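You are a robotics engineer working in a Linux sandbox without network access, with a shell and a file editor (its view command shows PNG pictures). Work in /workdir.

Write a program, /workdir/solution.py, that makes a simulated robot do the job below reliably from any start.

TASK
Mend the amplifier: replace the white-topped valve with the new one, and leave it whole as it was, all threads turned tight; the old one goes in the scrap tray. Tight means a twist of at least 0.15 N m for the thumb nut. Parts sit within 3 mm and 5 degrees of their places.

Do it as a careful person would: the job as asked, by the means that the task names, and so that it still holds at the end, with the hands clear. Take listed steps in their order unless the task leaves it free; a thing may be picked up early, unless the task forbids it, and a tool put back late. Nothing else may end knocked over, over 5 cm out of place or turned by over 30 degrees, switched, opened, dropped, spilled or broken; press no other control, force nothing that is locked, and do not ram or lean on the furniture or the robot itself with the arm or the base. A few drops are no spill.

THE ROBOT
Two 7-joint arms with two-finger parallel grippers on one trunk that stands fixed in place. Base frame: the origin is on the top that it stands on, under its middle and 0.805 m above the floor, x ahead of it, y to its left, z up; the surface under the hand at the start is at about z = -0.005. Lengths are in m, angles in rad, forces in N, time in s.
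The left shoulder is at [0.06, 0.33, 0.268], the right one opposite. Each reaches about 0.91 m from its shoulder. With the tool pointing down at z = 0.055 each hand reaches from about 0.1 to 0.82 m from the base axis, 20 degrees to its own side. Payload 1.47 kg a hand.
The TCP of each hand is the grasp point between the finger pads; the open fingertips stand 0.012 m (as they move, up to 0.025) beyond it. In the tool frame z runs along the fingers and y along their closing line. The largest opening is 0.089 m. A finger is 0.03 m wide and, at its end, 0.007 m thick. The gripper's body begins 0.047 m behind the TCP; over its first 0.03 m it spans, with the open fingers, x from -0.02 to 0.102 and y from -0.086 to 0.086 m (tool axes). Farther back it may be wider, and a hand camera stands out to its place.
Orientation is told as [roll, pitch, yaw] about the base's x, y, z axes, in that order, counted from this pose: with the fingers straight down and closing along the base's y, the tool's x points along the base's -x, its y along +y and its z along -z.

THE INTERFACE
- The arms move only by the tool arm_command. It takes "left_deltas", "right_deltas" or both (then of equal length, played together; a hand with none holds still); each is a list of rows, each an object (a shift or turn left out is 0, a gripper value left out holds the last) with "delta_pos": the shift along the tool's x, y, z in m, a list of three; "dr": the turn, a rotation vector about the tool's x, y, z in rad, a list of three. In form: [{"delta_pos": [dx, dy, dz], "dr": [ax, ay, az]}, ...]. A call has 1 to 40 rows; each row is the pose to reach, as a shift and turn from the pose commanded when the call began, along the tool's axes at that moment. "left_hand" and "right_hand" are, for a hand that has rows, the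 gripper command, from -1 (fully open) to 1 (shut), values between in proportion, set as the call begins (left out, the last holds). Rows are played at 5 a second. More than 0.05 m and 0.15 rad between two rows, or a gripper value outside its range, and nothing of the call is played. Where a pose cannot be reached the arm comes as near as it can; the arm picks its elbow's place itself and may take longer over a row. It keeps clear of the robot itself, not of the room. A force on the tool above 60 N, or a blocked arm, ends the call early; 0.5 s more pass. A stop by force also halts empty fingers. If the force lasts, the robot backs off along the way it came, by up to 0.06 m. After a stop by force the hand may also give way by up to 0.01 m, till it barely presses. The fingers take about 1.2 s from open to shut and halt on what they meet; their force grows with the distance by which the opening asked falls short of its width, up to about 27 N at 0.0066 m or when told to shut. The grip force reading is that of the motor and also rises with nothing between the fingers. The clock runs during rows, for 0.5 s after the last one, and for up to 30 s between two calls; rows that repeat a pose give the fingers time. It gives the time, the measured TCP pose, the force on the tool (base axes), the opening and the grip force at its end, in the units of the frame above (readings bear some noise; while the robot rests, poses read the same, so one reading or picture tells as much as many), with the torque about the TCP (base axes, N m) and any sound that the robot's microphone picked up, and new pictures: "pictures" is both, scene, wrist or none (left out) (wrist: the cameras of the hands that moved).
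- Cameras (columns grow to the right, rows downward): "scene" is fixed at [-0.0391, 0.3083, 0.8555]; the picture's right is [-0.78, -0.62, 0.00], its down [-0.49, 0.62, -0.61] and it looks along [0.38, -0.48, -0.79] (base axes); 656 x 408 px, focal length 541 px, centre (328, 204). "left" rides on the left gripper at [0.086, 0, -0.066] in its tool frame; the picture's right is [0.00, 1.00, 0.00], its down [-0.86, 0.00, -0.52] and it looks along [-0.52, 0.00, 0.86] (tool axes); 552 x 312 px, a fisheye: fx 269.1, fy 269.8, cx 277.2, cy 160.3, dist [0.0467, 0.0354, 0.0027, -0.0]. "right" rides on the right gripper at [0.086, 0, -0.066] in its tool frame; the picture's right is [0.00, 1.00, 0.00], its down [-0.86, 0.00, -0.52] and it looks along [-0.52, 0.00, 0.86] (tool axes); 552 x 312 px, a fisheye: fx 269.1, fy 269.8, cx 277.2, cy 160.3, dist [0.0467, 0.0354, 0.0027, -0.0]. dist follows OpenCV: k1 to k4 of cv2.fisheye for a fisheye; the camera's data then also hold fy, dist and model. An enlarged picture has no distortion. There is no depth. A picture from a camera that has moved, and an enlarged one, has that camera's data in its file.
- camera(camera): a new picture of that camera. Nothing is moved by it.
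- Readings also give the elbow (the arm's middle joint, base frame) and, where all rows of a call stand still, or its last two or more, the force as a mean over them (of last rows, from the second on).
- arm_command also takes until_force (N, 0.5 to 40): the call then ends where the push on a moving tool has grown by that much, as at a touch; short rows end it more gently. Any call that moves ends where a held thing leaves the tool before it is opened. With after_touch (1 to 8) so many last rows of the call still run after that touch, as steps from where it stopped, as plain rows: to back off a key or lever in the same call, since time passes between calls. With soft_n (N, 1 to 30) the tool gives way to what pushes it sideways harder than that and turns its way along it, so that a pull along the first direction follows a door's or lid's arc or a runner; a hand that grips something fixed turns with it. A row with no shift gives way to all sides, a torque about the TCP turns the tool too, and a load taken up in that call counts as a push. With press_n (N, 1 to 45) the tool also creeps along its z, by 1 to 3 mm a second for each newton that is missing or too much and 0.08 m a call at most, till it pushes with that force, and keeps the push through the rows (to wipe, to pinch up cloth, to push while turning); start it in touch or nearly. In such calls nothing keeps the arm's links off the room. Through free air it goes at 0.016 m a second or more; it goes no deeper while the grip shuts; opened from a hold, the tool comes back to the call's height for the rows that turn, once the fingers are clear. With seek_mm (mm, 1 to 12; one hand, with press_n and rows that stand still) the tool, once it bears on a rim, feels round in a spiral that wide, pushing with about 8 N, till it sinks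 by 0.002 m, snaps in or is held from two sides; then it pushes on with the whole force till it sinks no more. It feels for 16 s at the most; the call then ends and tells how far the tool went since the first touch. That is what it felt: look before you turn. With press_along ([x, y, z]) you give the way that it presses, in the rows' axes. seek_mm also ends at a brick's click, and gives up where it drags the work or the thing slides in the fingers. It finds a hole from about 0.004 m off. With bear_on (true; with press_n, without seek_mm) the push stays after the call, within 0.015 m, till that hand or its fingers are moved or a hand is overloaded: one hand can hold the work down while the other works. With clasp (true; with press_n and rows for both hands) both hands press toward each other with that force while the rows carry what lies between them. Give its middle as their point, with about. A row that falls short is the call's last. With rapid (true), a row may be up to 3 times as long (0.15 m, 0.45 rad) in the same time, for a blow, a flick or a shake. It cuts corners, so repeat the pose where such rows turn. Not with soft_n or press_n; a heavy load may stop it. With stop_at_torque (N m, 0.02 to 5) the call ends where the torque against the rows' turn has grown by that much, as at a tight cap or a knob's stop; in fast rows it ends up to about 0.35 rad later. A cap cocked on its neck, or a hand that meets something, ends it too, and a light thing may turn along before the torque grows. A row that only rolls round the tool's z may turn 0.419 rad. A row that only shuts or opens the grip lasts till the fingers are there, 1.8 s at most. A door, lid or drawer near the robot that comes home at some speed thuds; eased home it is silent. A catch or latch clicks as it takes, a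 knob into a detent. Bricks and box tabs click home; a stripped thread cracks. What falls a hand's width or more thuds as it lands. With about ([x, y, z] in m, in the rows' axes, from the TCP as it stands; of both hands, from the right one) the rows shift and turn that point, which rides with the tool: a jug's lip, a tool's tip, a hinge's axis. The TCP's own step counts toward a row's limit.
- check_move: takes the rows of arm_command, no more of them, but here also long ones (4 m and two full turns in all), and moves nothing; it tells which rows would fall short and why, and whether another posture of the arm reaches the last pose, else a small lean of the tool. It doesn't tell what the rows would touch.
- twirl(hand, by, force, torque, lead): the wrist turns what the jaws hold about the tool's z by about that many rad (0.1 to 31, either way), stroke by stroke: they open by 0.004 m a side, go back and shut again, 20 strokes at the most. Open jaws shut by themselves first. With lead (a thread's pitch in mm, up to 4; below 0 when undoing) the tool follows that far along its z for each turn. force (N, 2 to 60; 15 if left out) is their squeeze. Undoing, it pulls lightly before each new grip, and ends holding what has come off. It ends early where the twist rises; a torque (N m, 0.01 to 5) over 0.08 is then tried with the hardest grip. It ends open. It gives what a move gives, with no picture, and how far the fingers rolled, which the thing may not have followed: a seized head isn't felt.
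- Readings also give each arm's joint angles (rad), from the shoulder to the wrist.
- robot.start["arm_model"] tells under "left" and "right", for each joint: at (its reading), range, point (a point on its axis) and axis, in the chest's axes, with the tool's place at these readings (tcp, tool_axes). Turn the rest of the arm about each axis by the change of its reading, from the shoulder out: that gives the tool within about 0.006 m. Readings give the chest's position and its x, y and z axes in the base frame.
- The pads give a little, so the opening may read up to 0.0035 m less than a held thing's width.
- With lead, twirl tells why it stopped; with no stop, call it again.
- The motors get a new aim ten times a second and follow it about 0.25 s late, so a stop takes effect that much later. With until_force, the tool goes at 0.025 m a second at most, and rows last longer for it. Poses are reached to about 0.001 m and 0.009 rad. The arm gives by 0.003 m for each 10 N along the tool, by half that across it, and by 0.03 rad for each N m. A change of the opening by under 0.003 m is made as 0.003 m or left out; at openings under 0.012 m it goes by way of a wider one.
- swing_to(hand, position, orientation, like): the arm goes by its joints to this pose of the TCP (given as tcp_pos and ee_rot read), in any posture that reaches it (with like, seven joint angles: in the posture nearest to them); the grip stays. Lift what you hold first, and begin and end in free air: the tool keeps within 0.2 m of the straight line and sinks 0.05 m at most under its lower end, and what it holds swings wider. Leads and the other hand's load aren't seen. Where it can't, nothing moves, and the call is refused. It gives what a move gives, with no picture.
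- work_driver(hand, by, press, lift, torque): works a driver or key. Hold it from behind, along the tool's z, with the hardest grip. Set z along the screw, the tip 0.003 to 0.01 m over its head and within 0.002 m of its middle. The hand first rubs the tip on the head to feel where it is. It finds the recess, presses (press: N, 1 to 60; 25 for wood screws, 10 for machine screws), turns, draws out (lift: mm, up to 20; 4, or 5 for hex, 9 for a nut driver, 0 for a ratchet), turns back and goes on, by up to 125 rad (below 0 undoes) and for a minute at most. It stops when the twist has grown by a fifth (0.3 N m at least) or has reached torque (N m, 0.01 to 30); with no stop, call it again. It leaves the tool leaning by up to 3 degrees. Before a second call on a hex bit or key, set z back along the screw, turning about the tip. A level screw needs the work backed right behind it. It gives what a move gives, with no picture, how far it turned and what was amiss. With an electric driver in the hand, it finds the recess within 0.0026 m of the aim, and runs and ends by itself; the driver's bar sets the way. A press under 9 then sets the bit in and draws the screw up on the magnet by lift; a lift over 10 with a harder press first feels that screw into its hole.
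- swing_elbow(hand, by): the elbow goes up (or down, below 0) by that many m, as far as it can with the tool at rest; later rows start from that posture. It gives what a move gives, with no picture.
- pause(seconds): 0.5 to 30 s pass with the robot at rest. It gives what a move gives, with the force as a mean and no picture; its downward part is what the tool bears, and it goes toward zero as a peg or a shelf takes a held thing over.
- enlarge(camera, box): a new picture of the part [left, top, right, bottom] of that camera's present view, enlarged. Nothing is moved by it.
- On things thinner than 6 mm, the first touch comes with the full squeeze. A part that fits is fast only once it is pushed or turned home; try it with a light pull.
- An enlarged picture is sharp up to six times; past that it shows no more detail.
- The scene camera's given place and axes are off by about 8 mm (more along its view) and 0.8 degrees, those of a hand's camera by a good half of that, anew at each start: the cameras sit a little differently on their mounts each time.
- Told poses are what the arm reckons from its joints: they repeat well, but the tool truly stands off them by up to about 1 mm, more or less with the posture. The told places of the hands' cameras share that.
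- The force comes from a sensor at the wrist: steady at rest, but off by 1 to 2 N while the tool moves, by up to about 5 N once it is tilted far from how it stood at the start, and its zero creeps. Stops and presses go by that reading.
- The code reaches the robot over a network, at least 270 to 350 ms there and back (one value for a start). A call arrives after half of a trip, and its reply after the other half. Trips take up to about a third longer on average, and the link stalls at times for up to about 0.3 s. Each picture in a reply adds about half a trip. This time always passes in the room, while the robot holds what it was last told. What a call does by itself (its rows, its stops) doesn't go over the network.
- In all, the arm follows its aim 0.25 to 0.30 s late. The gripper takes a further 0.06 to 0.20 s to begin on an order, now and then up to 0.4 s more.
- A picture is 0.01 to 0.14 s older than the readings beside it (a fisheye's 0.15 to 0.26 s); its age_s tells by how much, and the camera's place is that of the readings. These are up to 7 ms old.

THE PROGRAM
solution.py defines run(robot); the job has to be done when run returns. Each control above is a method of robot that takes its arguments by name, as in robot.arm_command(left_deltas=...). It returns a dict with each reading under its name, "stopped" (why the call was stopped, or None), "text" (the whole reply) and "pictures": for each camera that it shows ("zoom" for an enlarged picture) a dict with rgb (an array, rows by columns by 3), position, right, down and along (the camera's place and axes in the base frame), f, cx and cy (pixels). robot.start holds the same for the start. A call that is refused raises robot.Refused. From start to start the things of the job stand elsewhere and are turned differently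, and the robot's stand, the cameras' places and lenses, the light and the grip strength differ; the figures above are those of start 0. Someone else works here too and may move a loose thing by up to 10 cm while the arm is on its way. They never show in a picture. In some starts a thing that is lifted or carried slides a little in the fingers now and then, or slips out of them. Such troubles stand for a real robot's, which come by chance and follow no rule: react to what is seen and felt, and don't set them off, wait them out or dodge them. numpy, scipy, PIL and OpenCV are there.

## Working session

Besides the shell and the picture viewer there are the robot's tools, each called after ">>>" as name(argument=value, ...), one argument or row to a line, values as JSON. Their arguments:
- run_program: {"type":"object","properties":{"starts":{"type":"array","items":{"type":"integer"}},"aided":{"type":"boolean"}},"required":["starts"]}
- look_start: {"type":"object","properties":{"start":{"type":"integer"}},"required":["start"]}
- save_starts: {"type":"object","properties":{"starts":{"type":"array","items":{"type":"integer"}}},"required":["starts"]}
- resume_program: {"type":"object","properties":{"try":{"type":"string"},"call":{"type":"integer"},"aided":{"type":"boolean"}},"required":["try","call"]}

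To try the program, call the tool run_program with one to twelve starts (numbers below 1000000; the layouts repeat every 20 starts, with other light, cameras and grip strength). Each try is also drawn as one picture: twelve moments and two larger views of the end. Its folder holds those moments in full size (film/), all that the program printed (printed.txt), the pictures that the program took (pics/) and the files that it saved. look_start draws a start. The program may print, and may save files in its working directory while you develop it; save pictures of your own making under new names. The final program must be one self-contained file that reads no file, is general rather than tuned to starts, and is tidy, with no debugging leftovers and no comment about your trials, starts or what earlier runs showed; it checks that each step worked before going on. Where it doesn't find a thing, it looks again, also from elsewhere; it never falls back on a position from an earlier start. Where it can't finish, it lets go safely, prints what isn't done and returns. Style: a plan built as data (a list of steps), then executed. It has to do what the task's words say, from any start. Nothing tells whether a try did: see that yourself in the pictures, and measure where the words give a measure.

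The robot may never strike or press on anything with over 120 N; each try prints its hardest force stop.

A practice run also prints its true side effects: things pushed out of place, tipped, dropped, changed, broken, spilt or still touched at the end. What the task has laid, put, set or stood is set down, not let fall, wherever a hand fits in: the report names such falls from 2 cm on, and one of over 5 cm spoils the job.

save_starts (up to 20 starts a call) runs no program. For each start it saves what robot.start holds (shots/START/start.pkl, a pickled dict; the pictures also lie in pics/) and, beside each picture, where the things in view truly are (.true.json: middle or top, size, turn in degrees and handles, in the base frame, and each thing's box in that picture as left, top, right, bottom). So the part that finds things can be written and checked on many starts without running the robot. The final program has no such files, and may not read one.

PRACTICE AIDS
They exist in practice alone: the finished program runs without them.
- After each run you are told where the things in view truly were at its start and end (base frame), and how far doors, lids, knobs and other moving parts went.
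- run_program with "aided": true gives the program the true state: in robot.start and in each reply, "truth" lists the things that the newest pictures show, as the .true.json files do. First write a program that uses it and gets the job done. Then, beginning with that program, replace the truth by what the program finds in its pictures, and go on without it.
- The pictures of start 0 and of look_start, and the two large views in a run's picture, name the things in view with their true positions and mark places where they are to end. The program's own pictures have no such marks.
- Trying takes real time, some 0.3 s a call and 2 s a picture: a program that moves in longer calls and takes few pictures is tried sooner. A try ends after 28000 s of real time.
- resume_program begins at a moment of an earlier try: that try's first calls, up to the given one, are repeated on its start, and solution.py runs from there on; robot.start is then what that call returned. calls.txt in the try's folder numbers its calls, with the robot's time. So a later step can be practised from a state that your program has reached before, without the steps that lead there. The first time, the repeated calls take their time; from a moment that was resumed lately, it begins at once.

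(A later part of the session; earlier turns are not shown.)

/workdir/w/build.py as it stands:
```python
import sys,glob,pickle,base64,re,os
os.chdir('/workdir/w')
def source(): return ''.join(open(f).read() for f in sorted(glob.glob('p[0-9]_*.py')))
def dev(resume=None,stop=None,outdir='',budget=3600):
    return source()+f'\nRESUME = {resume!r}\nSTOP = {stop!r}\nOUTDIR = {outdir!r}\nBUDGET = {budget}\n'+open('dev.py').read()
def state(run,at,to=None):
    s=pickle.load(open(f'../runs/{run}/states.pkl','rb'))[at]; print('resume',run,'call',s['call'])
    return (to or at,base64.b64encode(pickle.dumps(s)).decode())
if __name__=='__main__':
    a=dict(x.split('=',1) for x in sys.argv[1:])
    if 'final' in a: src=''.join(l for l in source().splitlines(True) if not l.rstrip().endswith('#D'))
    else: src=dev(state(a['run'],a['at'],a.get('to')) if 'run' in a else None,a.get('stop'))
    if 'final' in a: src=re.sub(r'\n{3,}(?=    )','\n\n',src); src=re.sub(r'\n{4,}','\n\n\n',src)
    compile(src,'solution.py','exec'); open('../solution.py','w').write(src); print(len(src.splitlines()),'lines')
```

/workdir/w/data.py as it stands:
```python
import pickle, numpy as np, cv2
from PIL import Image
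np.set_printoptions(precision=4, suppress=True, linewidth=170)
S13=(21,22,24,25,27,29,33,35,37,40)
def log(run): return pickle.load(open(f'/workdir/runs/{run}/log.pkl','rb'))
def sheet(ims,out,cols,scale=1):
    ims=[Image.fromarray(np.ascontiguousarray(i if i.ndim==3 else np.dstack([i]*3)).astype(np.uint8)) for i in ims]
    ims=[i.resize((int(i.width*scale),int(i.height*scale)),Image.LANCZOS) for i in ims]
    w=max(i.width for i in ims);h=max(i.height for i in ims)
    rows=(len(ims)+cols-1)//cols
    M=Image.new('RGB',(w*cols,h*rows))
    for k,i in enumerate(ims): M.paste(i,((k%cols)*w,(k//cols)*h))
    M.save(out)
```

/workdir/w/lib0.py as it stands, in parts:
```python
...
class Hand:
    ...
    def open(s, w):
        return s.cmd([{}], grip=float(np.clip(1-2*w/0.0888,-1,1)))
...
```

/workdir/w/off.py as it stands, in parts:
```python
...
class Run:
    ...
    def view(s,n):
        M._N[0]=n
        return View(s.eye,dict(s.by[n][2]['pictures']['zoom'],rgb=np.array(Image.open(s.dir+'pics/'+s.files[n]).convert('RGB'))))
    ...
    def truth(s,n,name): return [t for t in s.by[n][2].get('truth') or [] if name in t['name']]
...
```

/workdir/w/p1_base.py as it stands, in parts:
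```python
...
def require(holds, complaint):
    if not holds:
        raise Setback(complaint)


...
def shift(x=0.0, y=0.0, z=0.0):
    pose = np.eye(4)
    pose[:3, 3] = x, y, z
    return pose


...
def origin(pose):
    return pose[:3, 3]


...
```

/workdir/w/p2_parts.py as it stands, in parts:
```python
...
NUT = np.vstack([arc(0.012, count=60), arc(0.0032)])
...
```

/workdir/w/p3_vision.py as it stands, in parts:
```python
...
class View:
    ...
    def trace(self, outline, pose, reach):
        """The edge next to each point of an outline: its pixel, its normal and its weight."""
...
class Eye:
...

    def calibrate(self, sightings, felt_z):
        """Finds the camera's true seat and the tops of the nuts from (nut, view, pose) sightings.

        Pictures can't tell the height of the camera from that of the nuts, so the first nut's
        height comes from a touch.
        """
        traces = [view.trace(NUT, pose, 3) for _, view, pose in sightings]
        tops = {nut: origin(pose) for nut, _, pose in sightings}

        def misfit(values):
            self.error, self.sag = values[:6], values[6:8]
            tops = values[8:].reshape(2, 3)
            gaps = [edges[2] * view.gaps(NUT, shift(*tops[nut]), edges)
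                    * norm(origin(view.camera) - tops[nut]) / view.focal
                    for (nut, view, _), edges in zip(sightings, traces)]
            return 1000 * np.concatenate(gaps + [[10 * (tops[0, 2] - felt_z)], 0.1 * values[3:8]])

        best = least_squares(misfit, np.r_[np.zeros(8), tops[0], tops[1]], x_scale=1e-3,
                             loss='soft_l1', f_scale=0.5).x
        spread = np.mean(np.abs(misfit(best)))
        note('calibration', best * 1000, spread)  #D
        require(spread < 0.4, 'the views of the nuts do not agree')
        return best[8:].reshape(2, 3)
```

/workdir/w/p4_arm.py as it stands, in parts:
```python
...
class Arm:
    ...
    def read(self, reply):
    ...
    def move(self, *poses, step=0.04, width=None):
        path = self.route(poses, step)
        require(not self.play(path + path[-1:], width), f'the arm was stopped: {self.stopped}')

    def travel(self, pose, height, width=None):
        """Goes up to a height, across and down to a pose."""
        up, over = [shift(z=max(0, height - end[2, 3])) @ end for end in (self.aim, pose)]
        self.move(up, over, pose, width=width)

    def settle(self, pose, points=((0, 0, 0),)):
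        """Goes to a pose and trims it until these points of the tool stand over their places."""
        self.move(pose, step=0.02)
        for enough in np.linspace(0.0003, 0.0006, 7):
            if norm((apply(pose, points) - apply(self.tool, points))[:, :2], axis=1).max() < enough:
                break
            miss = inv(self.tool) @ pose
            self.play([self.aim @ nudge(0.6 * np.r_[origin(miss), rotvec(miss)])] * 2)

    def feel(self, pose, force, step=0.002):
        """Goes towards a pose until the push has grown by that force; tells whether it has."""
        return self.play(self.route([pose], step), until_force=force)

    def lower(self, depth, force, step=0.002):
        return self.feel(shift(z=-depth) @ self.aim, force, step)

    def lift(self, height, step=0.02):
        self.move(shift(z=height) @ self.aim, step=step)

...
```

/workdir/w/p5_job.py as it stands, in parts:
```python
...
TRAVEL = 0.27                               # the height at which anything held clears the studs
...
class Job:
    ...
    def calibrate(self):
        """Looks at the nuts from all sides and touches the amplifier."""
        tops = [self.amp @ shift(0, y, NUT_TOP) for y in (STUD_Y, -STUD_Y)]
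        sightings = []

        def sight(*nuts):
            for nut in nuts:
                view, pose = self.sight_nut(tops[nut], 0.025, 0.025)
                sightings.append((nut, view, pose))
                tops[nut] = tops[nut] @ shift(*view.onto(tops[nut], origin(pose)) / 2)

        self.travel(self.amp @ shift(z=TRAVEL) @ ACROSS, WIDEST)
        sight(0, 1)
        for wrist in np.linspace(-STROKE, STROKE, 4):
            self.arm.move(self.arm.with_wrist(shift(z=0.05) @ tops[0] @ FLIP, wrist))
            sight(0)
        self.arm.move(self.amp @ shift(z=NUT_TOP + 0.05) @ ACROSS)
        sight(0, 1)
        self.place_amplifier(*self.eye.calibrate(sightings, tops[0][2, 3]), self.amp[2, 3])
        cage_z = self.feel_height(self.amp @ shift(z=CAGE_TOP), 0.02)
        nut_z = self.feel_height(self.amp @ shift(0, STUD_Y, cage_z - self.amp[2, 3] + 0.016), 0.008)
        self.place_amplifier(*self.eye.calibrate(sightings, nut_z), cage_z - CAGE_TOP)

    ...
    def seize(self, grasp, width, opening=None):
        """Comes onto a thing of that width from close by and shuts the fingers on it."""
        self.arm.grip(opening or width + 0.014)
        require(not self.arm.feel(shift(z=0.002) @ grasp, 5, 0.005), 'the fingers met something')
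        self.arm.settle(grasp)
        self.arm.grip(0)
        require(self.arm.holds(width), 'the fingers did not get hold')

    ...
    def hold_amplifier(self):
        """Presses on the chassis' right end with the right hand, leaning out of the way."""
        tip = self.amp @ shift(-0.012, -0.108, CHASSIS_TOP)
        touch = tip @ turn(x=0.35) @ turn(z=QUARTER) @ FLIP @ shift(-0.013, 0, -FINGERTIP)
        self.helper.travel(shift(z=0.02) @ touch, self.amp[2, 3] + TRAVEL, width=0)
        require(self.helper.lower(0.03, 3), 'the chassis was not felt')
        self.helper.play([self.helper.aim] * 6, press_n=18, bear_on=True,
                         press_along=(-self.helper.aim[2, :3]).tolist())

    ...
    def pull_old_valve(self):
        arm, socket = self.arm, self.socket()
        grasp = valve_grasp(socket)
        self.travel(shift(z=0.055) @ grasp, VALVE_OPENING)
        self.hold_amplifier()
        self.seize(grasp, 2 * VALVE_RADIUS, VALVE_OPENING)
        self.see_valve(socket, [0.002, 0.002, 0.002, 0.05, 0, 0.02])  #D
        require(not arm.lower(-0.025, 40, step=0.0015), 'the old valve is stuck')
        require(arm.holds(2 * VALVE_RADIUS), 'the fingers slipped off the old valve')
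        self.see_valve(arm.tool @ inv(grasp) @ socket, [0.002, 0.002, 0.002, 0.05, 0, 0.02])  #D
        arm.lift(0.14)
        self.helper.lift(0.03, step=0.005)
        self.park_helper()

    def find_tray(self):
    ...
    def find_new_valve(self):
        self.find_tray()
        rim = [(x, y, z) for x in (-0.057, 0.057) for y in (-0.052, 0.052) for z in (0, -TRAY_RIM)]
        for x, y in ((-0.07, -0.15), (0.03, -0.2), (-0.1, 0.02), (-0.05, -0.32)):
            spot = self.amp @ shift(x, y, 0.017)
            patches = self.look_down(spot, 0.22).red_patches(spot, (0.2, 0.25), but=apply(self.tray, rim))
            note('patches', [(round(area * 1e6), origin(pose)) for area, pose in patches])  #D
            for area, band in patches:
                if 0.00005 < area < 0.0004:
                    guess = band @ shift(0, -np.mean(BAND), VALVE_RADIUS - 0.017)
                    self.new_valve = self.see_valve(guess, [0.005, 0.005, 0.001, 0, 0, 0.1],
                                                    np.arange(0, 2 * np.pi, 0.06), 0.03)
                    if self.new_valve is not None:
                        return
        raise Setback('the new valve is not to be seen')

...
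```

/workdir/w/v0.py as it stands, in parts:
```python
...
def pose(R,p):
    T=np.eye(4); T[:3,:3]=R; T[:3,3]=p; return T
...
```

View /workdir/w/a.png

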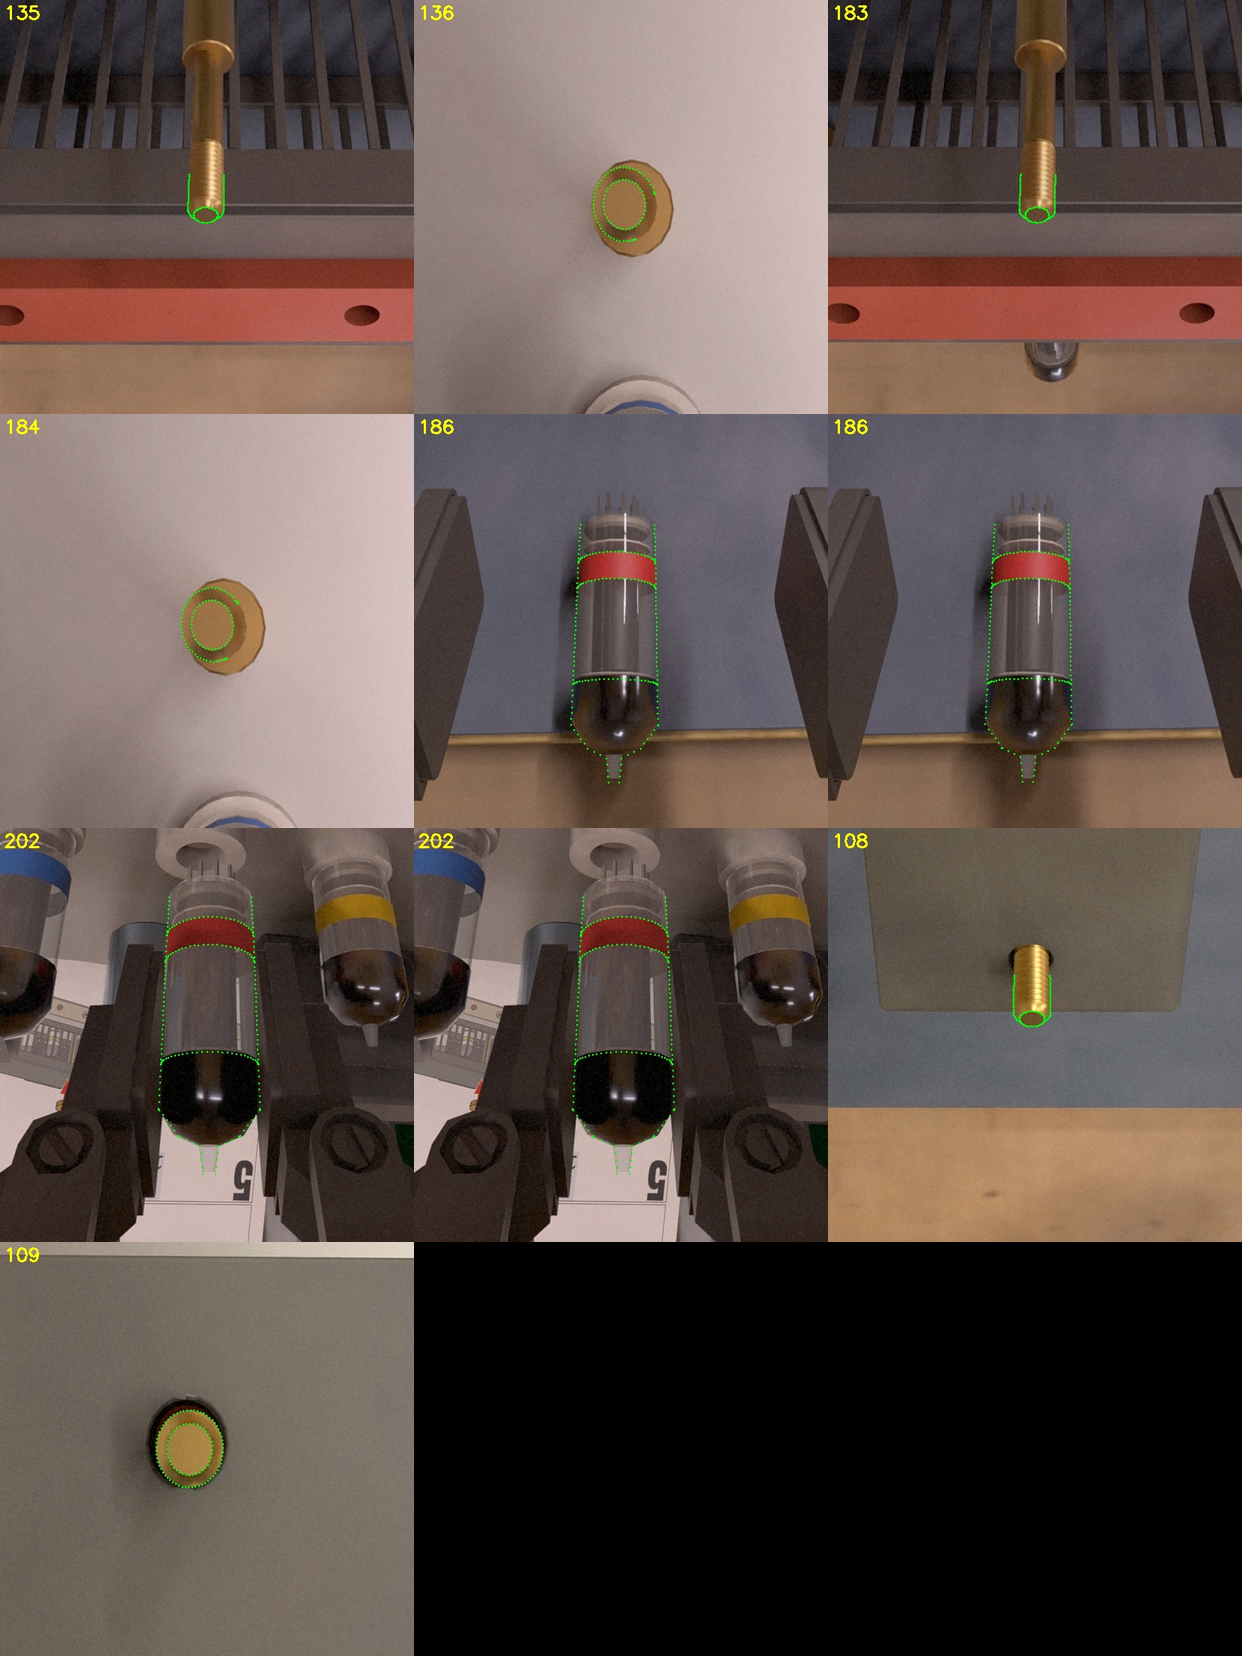

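```bash
cd /workdir && grep -E "amp |calib|nut 0" runs/015_start123/notes.txt runs/015_start120/notes.txt runs/015_start127/notes.txt -h| cut -c1-180; sed -n '/calibrate the camera/,/undo the left/p' runs/015_start127/notes.txt | grep " \. " | cut -c1-150; cat > w/t6.py <<'E'
from off import *
r=Run('015_start127')
print(r.truth(108,'amplifier')[0])
for nm in ('015_start127','015_start123'):
  r=Run(nm); last=None
  for n in sorted(r.by):
    t=[x for x in r.truth(n,'amplifier') if x['name']=='amplifier']
    if t:
        v=[t[0].get(k) for k in t[0] if k not in('name','size','box','handles','boxes')]
        if v!=last: print(n,v)
        last=v
E
cd w && python3 t6.py
```

```text
[3 6.8] ===== calibrate the camera
[5 11.8] nut 0.7979 0.9266 [0.3617 0.207  0.1539]
[6 11.8] nut 0.9679 1.0 [0.3517 0.0432 0.155 ]
[8 15.6] nut 0.7344 0.9236 [0.3609 0.2081 0.1542]
[10 19.7] nut 0.8648 0.9952 [0.3613 0.2067 0.1538]
[12 23.8] nut 0.8838 0.9431 [0.3632 0.2069 0.1538]
[14 27.9] nut 0.8988 0.9976 [0.3627 0.2085 0.1535]
[16 35.2] nut 0.7581 0.9075 [0.3616 0.2066 0.154 ]
[17 35.2] nut 0.9503 1.0 [0.3515 0.0431 0.1546]
[17 35.2] calibration [ -1.689   -0.5799   2.5231   1.7235   4.2703  -5.4961   0.5576   0.6862 362.0297 207.6749 150.9997 353.155   43.6125 152.553 ] 0.084
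[17 35.2] amp [0.3576 0.1256 0.1518] -0.054 0.004 span 0.1643
[27 56.5] calibration [ -2.4211  -1.555    5.2957   0.875    3.5952  -9.8057  -2.9985   4.8515 361.9183 207.46   150.5    352.7026  43.4963 152.1194] 0.1924
[27 56.5] amp [0.3573 0.1255 0.1513] -0.0561 0.0024 span 0.1642
[29 60.7] nut 0.7771 0.93 [0.3625 0.207  0.1483]
[71 169.2] nut 0.822 0.9933 [0.3538 0.0427 0.1488]
[109 265.0] amp [0.3583 0.1236 0.1474] -0.0506 0.0024 span 0.1605
[3 6.3] ===== calibrate the camera
[5 11.4] nut 0.8876 0.9566 [0.3093 0.1489 0.1441]
[6 11.4] nut 0.979 1.0 [ 0.3077 -0.0152  0.1437]
[8 15.7] nut 0.8083 0.8763 [0.3136 0.1452 0.1442]
[10 19.8] nut 0.8829 0.9686 [0.3086 0.1486 0.1439]
[12 23.8] nut 0.8636 0.95 [0.3048 0.1439 0.1436]
[14 27.8] nut 0.8749 0.9539 [0.3093 0.1396 0.1435]
[16 34.4] nut 0.9826 1.0 [0.3099 0.1486 0.1438]
[17 34.4] nut 0.9802 1.0 [ 0.3083 -0.0153  0.1433]
[17 34.4] calibration [  0.4624   0.1548  -9.2995   2.1229  -2.5006  -6.0712  -0.1383  -2.8184 309.5252 144.2364 151.     308.5908 -20.3325 151.3686] 0.0626
[17 34.4] amp [0.3091 0.062  0.1512] -0.0057 0.004 span 0.1646
[27 55.4] calibration [ -0.0547   0.4559 -14.6753   4.9514   1.1351  -7.9477   2.1643 -10.4256 309.8122 144.3138 151.1001 308.7628 -17.8667 147.1522] 0.1529
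[27 55.4] amp [0.3093 0.0632 0.1491] -0.0065 0.0036 span 0.1622
[29 60.0] nut 0.8193 0.9226 [0.3063 0.1434 0.1561]
[3 6.5] ===== calibrate the camera
[5 11.8] nut 0.9049 0.98 [0.3176 0.1802 0.1481]
[6 11.8] nut 0.9764 1.0 [0.3326 0.0164 0.1502]
[8 16.4] nut 0.822 0.9774 [0.3141 0.1788 0.148 ]
[10 20.7] nut 0.8452 0.9767 [0.3182 0.1803 0.1483]
[12 24.9] nut 0.9261 1.0 [0.3177 0.1847 0.1486]
[14 29.1] nut 0.9212 1.0 [0.3132 0.1842 0.1479]
[16 35.9] nut 0.8632 0.9371 [0.3176 0.1801 0.1484]
[17 35.9] nut 0.9748 1.0 [0.3326 0.0163 0.15  ]
[17 35.9] calibration [  2.4357   3.6887  -0.4014   0.1961  -1.4743   3.9691  -1.3955  -1.432  315.6215 181.9252 151.0002 329.8934  18.8598 153.1045] 0.0987
[17 35.9] amp [0.3228 0.1004 0.1521] 0.0873 0.004 span 0.1637
[27 57.2] calibration [  5.0217   8.4662  -1.7952   1.3719  -4.8277   6.0921  -0.7798   0.508  315.3689 182.0166 152.8    329.5598  19.4629 155.4727] 0.1319
[27 57.2] amp [0.3225 0.1007 0.1541] 0.0871 0.0051 span 0.1632
[29 61.6] nut 0.8166 0.9246 [0.3183 0.1852 0.1537]
[70 176.9] nut 0.8562 0.9925 [0.3335 0.0228 0.1552]
[109 274.7] amp [0.3223 0.1075 0.1501] 0.0743 0.0051 span 0.1658
[123 308.3] amp [0.3223 0.1076 0.1501] 0.075 0.0051 span 0.1662
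[136 337.2] amp [0.3224 0.1076 0.1501] 0.0748 0.0051 span 0.1661
[184 460.2] amp [0.3225 0.1076 0.1501] 0.0743 0.0051 span 0.1661
[4 11.8]    . l [0.3183 0.0969 0.2734] e [ 0.4  0.  -0.6] [2. 2. 3.] w 0.0887 F [-0.2  0.2 -0.2] T [-0.02 -0.03  0.  ] q [ 0.7 -0.4  0.   2.3  0.   1.
[7 16.4]    . l [0.3141 0.178  0.2009] e [ 0.4 -0.  -0.1] [-1.  2. -3.] w 0.0887 F [-0.1 -0.1  0. ] T [ 0.02 -0.01  0.  ] q [ 0.9 -0.6 -0.3  2.6 -0.2 
[9 20.7]    . l [0.3131 0.1784 0.2008] e [ 0.2  0.4 -0.2] [-1.  2. -0.] w 0.0887 F [ 0.2  0.3 -0.3] T [-0.03  0.04  0.  ] q [ 0.6 -0.6 -0.   2.7 -0.  
[11 24.9]    . l [0.3164 0.1788 0.2007] e [ 0.6  0.6 -0.3] [ 1.  3. -2.] w 0.0887 F [ 0.1 -0.2 -0.1] T [ 0.03  0.02 -0.01] q [ 0.2 -0.6  0.3  2.6  0.2
[13 29.1]    . l [0.318  0.1816 0.2008] e [ 0.4  0.  -0.2] [ 2.  2. -2.] w 0.0887 F [ 0.  -0.3  0.1] T [ 0.04  0.   -0.01] q [-0.1 -0.7  0.5  2.6  0.4
[15 35.9]    . l [0.318  0.0972 0.2011] e [0.1 0.3 0.1] [ 6. -1. -4.] w 0.0887 F [ 0.4  0.3 -0.5] T [-0.04  0.08  0.  ] q [ 0.6 -0.4  0.2  2.5  0.1  1
[18 39.0]    . l [0.3229 0.1014 0.1816] e [ 0.2  0.9 -0.7] [4. 0. 2.] w 0.004 F [-0.3  0.  -0.2] T [ 0.01 -0.03  0.  ] q [ 0.6 -0.4  0.1  2.5  0.1  1.
[19 42.3]    . l [0.3235 0.1005 0.1635] e [ 0.8 -0.  21.2] [4. 0. 2.] w 0.0 F [-0.1  0.2  0.7] T [-0.02  0.    0.  ] q [ 0.6 -0.3  0.1  2.6  0.1  0.9 
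[20 43.6]    . l [0.3236 0.1006 0.1655] e [0.1 0.1 0. ] [-2. -2. -0.] w 0.0 F [-0.1  0.  -0.1] T [0. 0. 0.] q [ 0.6 -0.3  0.1  2.6  0.1  0.9 -0.8]  
[21 45.8]    . l [0.3236 0.1004 0.1634] e [ 0.1 -0.1  2.9] [-2. -2. -0.] w 0.0 F [ 0.3 -0.2  0.8] T [0.   0.01 0.  ] q [ 0.6 -0.3  0.1  2.6  0.1  0.9 
[22 47.5]    . l [0.3229 0.101  0.2035] e [-0.7  0.6  0.1] [ 0.  0. -0.] w 0.0 F [ 0.1  0.1 -0.3] T [ 0.    0.03 -0.01] q [ 0.6 -0.4  0.1  2.5  0.1  1
[23 49.7]    . l [0.315  0.1835 0.1871] e [-0.6  1.3 -0.3] [ 4. -2.  2.] w 0.0 F [-0.1  0.1  0.1] T [-0.01  0.    0.  ] q [ 0.5 -0.6  0.   2.7  0.   1
[24 52.1]    . l [0.3151 0.183  0.177 ] e [-0.5  0.8  5.6] [4. 0. 2.] w 0.0 F [-0.5  0.2  0.5] T [-0.01 -0.01  0.  ] q [ 0.5 -0.6  0.   2.7  0.   1.  
[25 53.4]    . l [0.3154 0.183  0.1788] e [ 0.3  0.  -0.2] [ 0. -2. -0.] w 0.0 F [ 0.1  0.3 -0.3] T [-0.05  0.03  0.  ] q [ 0.5 -0.6  0.   2.7  0.   1
[26 55.5]    . l [0.3152 0.183  0.1771] e [0.1 0.  3.1] [ 0. -2. -0.] w 0.0 F [ 0.2 -0.1  0.7] T [-0.01  0.02  0.  ] q [ 0.5 -0.6  0.   2.7  0.   1.  
[27 57.2]    . l [0.3153 0.1828 0.2169] e [ 0.1 -0.2 -0.2] [-2. -0. -0.] w 0.0 F [0.2 0.2 0. ] T [-0.03  0.04  0.  ] q [ 0.5 -0.6  0.   2.6  0.   1.1 
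{'name': 'amplifier', 'centre': [0.355, 0.105, 0.077], 'size': [0.25, 0.14, 0.145], 'yaw': -86.0, 'tilt': 0, 'foot_top_z': [0.005, 0.15]}
0 [[0.353, 0.103, 0.077], -85.0, 0, [0.005, 0.15]]
34 [[0.354, 0.104, 0.077], -86.0, 0, [0.005, 0.15]]
59 [[0.354, 0.105, 0.077], -86.0, 0, [0.005, 0.15]]
80 [[0.354, 0.104, 0.077], -86.0, 0, [0.005, 0.15]]
81 [[0.354, 0.105, 0.077], -86.0, 0, [0.005, 0.15]]
85 [[0.355, 0.105, 0.077], -86.0, 0, [0.005, 0.15]]
0 [[0.387, 0.124, 0.074], -93.0, 0, [0.002, 0.147]]
```

```bash
cd /workdir && python3 - <<'E'
import re
def sub(f,a,b):
    s=open(f).read(); assert s.count(a)==1,(f,a,s.count(a)); open(f,'w').write(s.replace(a,b))
f='w/p3_vision.py'
sub(f,'''    def calibrate(self, sightings, felt_z):
        """Finds the camera's true seat and the tops of the nuts from (nut, view, pose) sightings.
''','''    def calibrate(self, sightings, tops, felt_z):
        """Finds the camera's true seat and the tops of the nuts from (nut, view, edges) sightings.
''')
sub(f,'''        traces = [view.trace(NUT, pose, 3) for _, view, pose in sightings]
        tops = {nut: origin(pose) for nut, _, pose in sightings}

''','')
sub(f,"for (nut, view, _), edges in zip(sightings, traces)]","for nut, view, edges in sightings]")
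sub(f,"np.r_[np.zeros(8), tops[0], tops[1]]","np.r_[np.zeros(8), origin(tops[0]), origin(tops[1])]")
f='w/p5_job.py'
sub(f,"sightings.append((nut, view, pose))","sightings.append((nut, view, view.trace(NUT, pose, 3)))")
sub(f,"self.eye.calibrate(sightings, tops[0][2, 3])","self.eye.calibrate(sightings, tops, tops[0][2, 3])")
sub(f,"self.eye.calibrate(sightings, nut_z)","self.eye.calibrate(sightings, tops, nut_z)")
sub(f,'''        require(not self.arm.feel(shift(z=0.002) @ grasp, 5, 0.005), 'the fingers met something')
        self.arm.settle(grasp)
''','''        require(not self.arm.feel(shift(z=0.004) @ grasp, 5, 0.004), 'the fingers met something')
        if self.arm.feel(grasp, 3, 0.001):
            grasp = shift(z=self.arm.tool[2, 3] + 0.001 - grasp[2, 3]) @ grasp
        self.arm.settle(grasp)
''')
sub(f,'''        self.helper.travel(shift(z=0.02) @ touch, self.amp[2, 3] + TRAVEL, width=0)
        require(self.helper.lower(0.03, 3), 'the chassis was not felt')
''','''        self.helper.travel(shift(z=0.03) @ touch, self.amp[2, 3] + TRAVEL, width=0)
        self.helper.move(shift(z=0.005) @ touch, step=0.005)
        require(self.helper.lower(0.01, 3, step=0.0005), 'the chassis was not felt')
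''')
sub(f,'''        self.helper.lift(0.03, step=0.005)
''','''        self.helper.lift(0.03, step=0.005)
        self.helper.aim = self.helper.tool
''')
s=open(f).read().replace('[0.005, 0.005, 0.001, 0, 0, 0.1]','[0.005, 0.005, 0, 0, 0, 0.1]'); open(f,'w').write(s)
f='w/p4_arm.py'
sub(f,'''            miss = inv(self.tool) @ pose
''','''            miss = inv(self.tool) @ shift(z=self.tool[2, 3] - pose[2, 3]) @ pose
''')
E
python3 w/build.py; cd w; python3 - <<'E'
from off import *
r=Run('015_start127')
for n in (156,178,182,185,189,200): print(n,r.by[n][2]['left_elbow'],r.by[n][2]['left_joint angles'])
print(r.log[0][2]['arm_model']['left']['range'])
E
```

```text
1093 lines
156 [0.0741, 0.1688, 0.5179] [1.424, 0.4, 0.182, 2.171, -0.935, 1.223, 2.597]
178 [-0.0218, 0.406, 0.5441] [0.365, -0.464, -0.939, 2.943, -0.681, 0.6, 1.712]
182 [0.106, 0.4642, 0.5299] [1.627, -0.6, -0.824, 2.492, -0.48, 1.129, -0.38]
185 [-0.13, 0.5541, 0.2191] [0.689, -1.709, -1.744, 2.354, -0.71, 1.566, -1.597]
189 [-0.1229, 0.561, 0.226] [0.73, -1.665, -1.855, 2.302, -0.75, 1.503, -1.702]
200 [0.0661, 0.44, 0.545] [1.438, -0.538, -0.398, 2.686, -0.812, 1.031, -1.279]
[[-3.05433, 3.05433], [-2.02458, 2.05949], [-3.05433, 3.05433], [-0.05236, 3.15905], [-3.05433, 3.05433], [-1.65806, 3.10669], [-3.05433, 3.05433]]
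```

>>> run_program(
  starts=[123,127,121,126],
  aided=true,
)

```text
start 123: the program ran to its end; ended at 1059 s after 499 calls; force stops 0; side effects: none; picture: runs/016_start123/film.png
truly, at the start (base frame, m): valve cage middle [0.357, 0.126, 0.09], turned -93.0 degrees; preamp valve middle [0.359, 0.17, 0.074], turned -93.0 degrees; mains valve middle [0.355, 0.082, 0.078], turned -93.0 degrees; new valve middle [0.215, -0.069, 0.012], turned -8.0 degrees; thumb nut middle [0.361, 0.208, 0.143], turned 1.0 degrees; thumb nut middle [0.353, 0.044, 0.144], turned 177.0 degrees; white-topped valve middle [0.357, 0.126, 0.081], turned -93.0 degrees; scrap tray top [0.356, -0.18, 0.006], turned -93.0 degrees; fret file middle [0.588, 0.029, 0.48], turned -100.0 degrees; guitar slide middle [0.629, 0.232, 0.503], turned -94.0 degrees; guitar slide middle [0.632, 0.29, 0.503], turned -91.0 degrees; amplifier leaflet middle [0.597, -0.001, 0.136], turned -100.0 degrees; scrap tray middle [0.356, -0.18, 0.014], turned -93.0 degrees; punch stand middle [0.67, -0.231, 0.499], turned 83.0 degrees; amplifier middle [0.387, 0.124, 0.074], turned -93.0 degrees; guitar slide middle [0.689, 0.229, 0.503], turned -94.0 degrees
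truly, at the end (base frame, m): valve cage middle [0.357, 0.126, 0.09], turned -93.0 degrees; preamp valve middle [0.359, 0.17, 0.074], turned -93.0 degrees; mains valve middle [0.355, 0.083, 0.078], turned -93.0 degrees; new valve middle [0.357, 0.126, 0.081], turned -154.0 degrees; thumb nut middle [0.362, 0.208, 0.142], turned 134.0 degrees; thumb nut middle [0.353, 0.045, 0.142], turned 83.0 degrees; white-topped valve middle [0.36, -0.179, 0.016], turned 90.0 degrees; scrap tray top [0.356, -0.179, 0.006], turned -93.0 degrees; amplifier middle [0.387, 0.125, 0.074], turned -93.0 degrees; guitar slide middle [0.629, 0.232, 0.503], turned -94.0 degrees; guitar slide middle [0.632, 0.29, 0.503], turned -91.0 degrees; fret file middle [0.588, 0.029, 0.48], turned -100.0 degrees; amplifier board middle [0.342, 0.117, 0.007], turned -93.0 degrees; guitar slide middle [0.689, 0.229, 0.503], turned -94.0 degrees; guitar slide middle [0.691, 0.287, 0.503], turned -93.0 degrees; bench tuner switch middle [0.579, 0.389, 0.037], turned to -0.0 degrees (shut 0.0, open 50.0)
truly, parts that move: bench tuner switch turns from 0 (shut) to 50 (open) degrees: -0 at the start, -0 to -0 on the way, -0 at the end; cloths drawer slides from 0 (shut) to 336 (open) mm: 56.5 at the start, 56.5 to 56.5 on the way, 56.5 at the end; battery tester test button slides from 0 (shut) to 4 (open) mm: -0 at the start, -0 to -0 on the way, -0 at the end; height gauge switch turns from 0 (shut) to 50 (open) degrees: -0 at the start, -0 to -0 on the way, -0 at the end; strings drawer slides from 0 (shut) to 336 (open) mm: 57.7 at the start, 57.7 to 57.7 on the way, 57.7 at the end
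calls 499 clock 1059.0 wall 1389 cpu 9

start 127: the program ran to its end; ended at 1098 s after 494 calls; force stops 0; side effects: none; picture: runs/016_start127/film.png
truly, at the start (base frame, m): valve cage middle [0.323, 0.1, 0.093], turned -85.0 degrees; new valve middle [0.379, -0.086, 0.015], turned 50.0 degrees; thumb nut middle [0.316, 0.182, 0.146], turned 163.0 degrees; thumb nut middle [0.33, 0.018, 0.147], turned -146.0 degrees; scrap tray top [0.214, -0.071, 0.009], turned 164.0 degrees; amplifier middle [0.353, 0.103, 0.077], turned -85.0 degrees; guitar slide middle [0.637, 0.249, 0.506], turned -86.0 degrees; amplifier board middle [0.309, 0.089, 0.01], turned -85.0 degrees; amplifier leaflet middle [0.585, 0.009, 0.139], turned -92.0 degrees; bench tuner switch middle [0.505, 0.392, 0.04], turned to -0.0 degrees (shut 0.0, open 50.0); scrap tray middle [0.214, -0.071, 0.017], turned 164.0 degrees
truly, at the end (base frame, m): valve cage middle [0.323, 0.1, 0.093], turned -85.0 degrees; new valve middle [0.368, 0.106, 0.058], turned -5.0 degrees; thumb nut middle [0.316, 0.182, 0.145], turned -155.0 degrees; thumb nut middle [0.33, 0.018, 0.145], turned 135.0 degrees; white-topped valve middle [0.217, -0.072, 0.019], turned 110.0 degrees; scrap tray top [0.214, -0.071, 0.009], turned 164.0 degrees; amplifier middle [0.352, 0.103, 0.077], turned -85.0 degrees; amplifier board middle [0.309, 0.089, 0.01], turned -85.0 degrees; bench tuner switch middle [0.505, 0.392, 0.04], turned to -0.0 degrees (shut 0.0, open 50.0); felt polishing block middle [0.296, -0.344, 0.014], turned -85.0 degrees
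truly, parts that move: bench tuner switch turns from 0 (shut) to 50 (open) degrees: -0 at the start, -0 to -0 on the way, -0 at the end; battery tester test button slides from 0 (shut) to 4 (open) mm: -0 at the start, -0 to -0 on the way, -0 at the end; cloths drawer slides from 0 (shut) to 336 (open) mm: 26.6 at the start, 26.6 to 26.6 on the way, 26.6 at the end; strings drawer slides from 0 (shut) to 336 (open) mm: 0 at the start, 0 to 0 on the way, 0 at the end; height gauge switch turns from 0 (shut) to 50 (open) degrees: -0 at the start, -0 to -0 on the way, -0 at the end; height gauge slider slides from 0 (shut) to 58 (open) mm: 0 at the start, 0 to 0 on the way, 0 at the end
calls 494 clock 1097.8 wall 1566 cpu 9

start 121: the program ran to its end; ended at 404 s after 163 calls; force stops 1, the hardest at 145 N; side effects: va amp is still touched; picture: runs/016_start121/film.png
truly, at the start (base frame, m): valve cage middle [0.335, 0.024, 0.093], turned -96.0 degrees; mains valve middle [0.33, -0.02, 0.081], turned -96.0 degrees; new valve middle [0.298, -0.14, 0.015], turned 52.0 degrees; thumb nut middle [0.344, 0.105, 0.145], turned -96.0 degrees; thumb nut middle [0.326, -0.058, 0.145], turned -96.0 degrees; white-topped valve middle [0.335, 0.024, 0.084], turned -96.0 degrees; scrap tray top [0.316, -0.281, 0.008], turned -96.0 degrees; guitar slide middle [0.613, 0.114, 0.505], turned -97.0 degrees; fret file middle [0.585, -0.023, 0.483], turned -109.0 degrees; guitar slide middle [0.619, 0.171, 0.505], turned -94.0 degrees; guitar slide middle [0.624, 0.234, 0.505], turned -94.0 degrees; guitar slide middle [0.673, 0.107, 0.505], turned -98.0 degrees; guitar slide middle [0.632, 0.292, 0.505], turned -98.0 degrees; guitar slide middle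 [0.678, 0.165, 0.505], turned -96.0 degrees; bushing drift middle [0.624, -0.317, 0.548], turned 83.0 degrees; rosewood fingerboard blank middle [0.66, -0.083, 0.481], turned -96.0 degrees
truly, at the end (base frame, m): keeper bar middle [0.356, 0.204, 0.099], turned -6.0 degrees; valve cage middle [0.356, 0.204, 0.05], turned -6.0 degrees; preamp valve middle [0.34, 0.068, 0.077], turned -96.0 degrees; mains valve middle [0.33, -0.019, 0.081], turned -96.0 degrees; new valve middle [0.298, -0.14, 0.015], turned 52.0 degrees; thumb nut middle [0.457, 0.297, 0.011], turned -124.0 degrees; thumb nut middle [0.452, 0.252, 0.011], turned -105.0 degrees; white-topped valve middle [0.335, 0.024, 0.084], turned -96.0 degrees; scrap tray top [0.316, -0.281, 0.008], turned -96.0 degrees; amplifier middle [0.365, 0.021, 0.077], turned -96.0 degrees; amplifier board middle [0.319, 0.016, 0.01], turned -96.0 degrees; amplifier leaflet middle [0.55, -0.135, 0.139], turned -103.0 degrees; scrap tray middle [0.316, -0.281, 0.017], turned -96.0 degrees; cloths drawer middle [0.098, -0.141, -0.133], slid to 0.0 (shut 0.0, open 0.336); felt polishing block middle [0.221, -0.406, 0.013], turned -96.0 degrees; bench tuner switch middle [0.572, 0.274, 0.04], turned to -0.0 degrees (shut 0.0, open 50.0)
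truly, parts that move: bench tuner switch turns from 0 (shut) to 50 (open) degrees: -0 at the start, -0 to -0 on the way, -0 at the end; cloths drawer slides from 0 (shut) to 336 (open) mm: 0 at the start, 0 to 0 on the way, 0 at the end; battery tester test button slides from 0 (shut) to 4 (open) mm: -0 at the start, -0 to -0 on the way, -0 at the end; height gauge switch turns from 0 (shut) to 50 (open) degrees: -0 at the start, -0 to -0 on the way, -0 at the end
Could not pull the old valve: the arm was stopped: stopped in row 38 (right hand): the force on the tool passed its limit at 145 N (the readings are from after the stop); the commanded pose is now the measured one
calls 163 clock 404.1 wall 507 cpu 4

start 126: the program ran to its end; ended at 443 s after 183 calls; force stops 0; side effects: none; picture: runs/016_start126/film.png
truly, at the start (base frame, m): valve cage middle [0.315, 0.054, 0.092], turned -87.0 degrees; new valve middle [0.264, -0.206, 0.014], turned 72.0 degrees; thumb nut middle [0.31, 0.136, 0.146], turned -147.0 degrees; thumb nut middle [0.319, -0.028, 0.145], turned -109.0 degrees; scrap tray top [0.368, -0.199, 0.008], turned -47.0 degrees; scrap tray middle [0.368, -0.199, 0.016], turned -47.0 degrees; amplifier middle [0.345, 0.056, 0.076], turned -87.0 degrees; felt polishing block middle [0.273, -0.389, 0.013], turned -87.0 degrees; amplifier leaflet middle [0.607, -0.062, 0.138], turned -87.0 degrees; open wax tin middle [0.433, -0.38, 0.005], turned -87.0 degrees; amplifier board middle [0.3, 0.043, 0.009], turned -87.0 degrees; bench tuner switch middle [0.507, 0.34, 0.039], turned to -0.0 degrees (shut 0.0, open 50.0)
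truly, at the end (base frame, m): keeper bar middle [0.306, 0.234, 0.099], turned 3.0 degrees; valve cage middle [0.306, 0.234, 0.049], turned 3.0 degrees; new valve middle [0.311, -0.308, 0.014], turned 0.0 degrees; thumb nut middle [0.39, 0.344, 0.01], turned 142.0 degrees; thumb nut middle [0.392, 0.299, 0.01], turned -8.0 degrees; white-topped valve middle [0.372, -0.199, 0.018], turned 89.0 degrees; scrap tray top [0.369, -0.199, 0.008], turned -47.0 degrees; scrap tray middle [0.369, -0.199, 0.016], turned -47.0 degrees; felt polishing block middle [0.273, -0.389, 0.013], turned -87.0 degrees; open wax tin middle [0.433, -0.38, 0.005], turned -87.0 degrees; amplifier board middle [0.301, 0.044, 0.009], turned -87.0 degrees; amplifier middle [0.345, 0.056, 0.076], turned -87.0 degrees; amplifier leaflet middle [0.607, -0.062, 0.138], turned -87.0 degrees; polishing cloth middle [0.6, -0.358, -0.001], its own corners [[0.54, -0.303, -0.004], [0.538, -0.31, -0.003], [0.542, -0.31, -0.001], [0.549, -0.304, 0.0]], 28% lying open
truly, parts that move: bench tuner switch turns from 0 (shut) to 50 (open) degrees: -0 at the start, -0 to -0 on the way, -0 at the end; battery tester test button slides from 0 (shut) to 4 (open) mm: -0 at the start, -0 to -0 on the way, -0 at the end; height gauge switch turns from 0 (shut) to 50 (open) degrees: -0 at the start, -0 to -0 on the way, -0 at the end; height gauge slider slides from 0 (shut) to 58 (open) mm: 0 at the start, 0 to 0 on the way, 0 at the end
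Could not lay the new valve ready: the new valve has moved
calls 183 clock 441.9 wall 549 cpu 6
```

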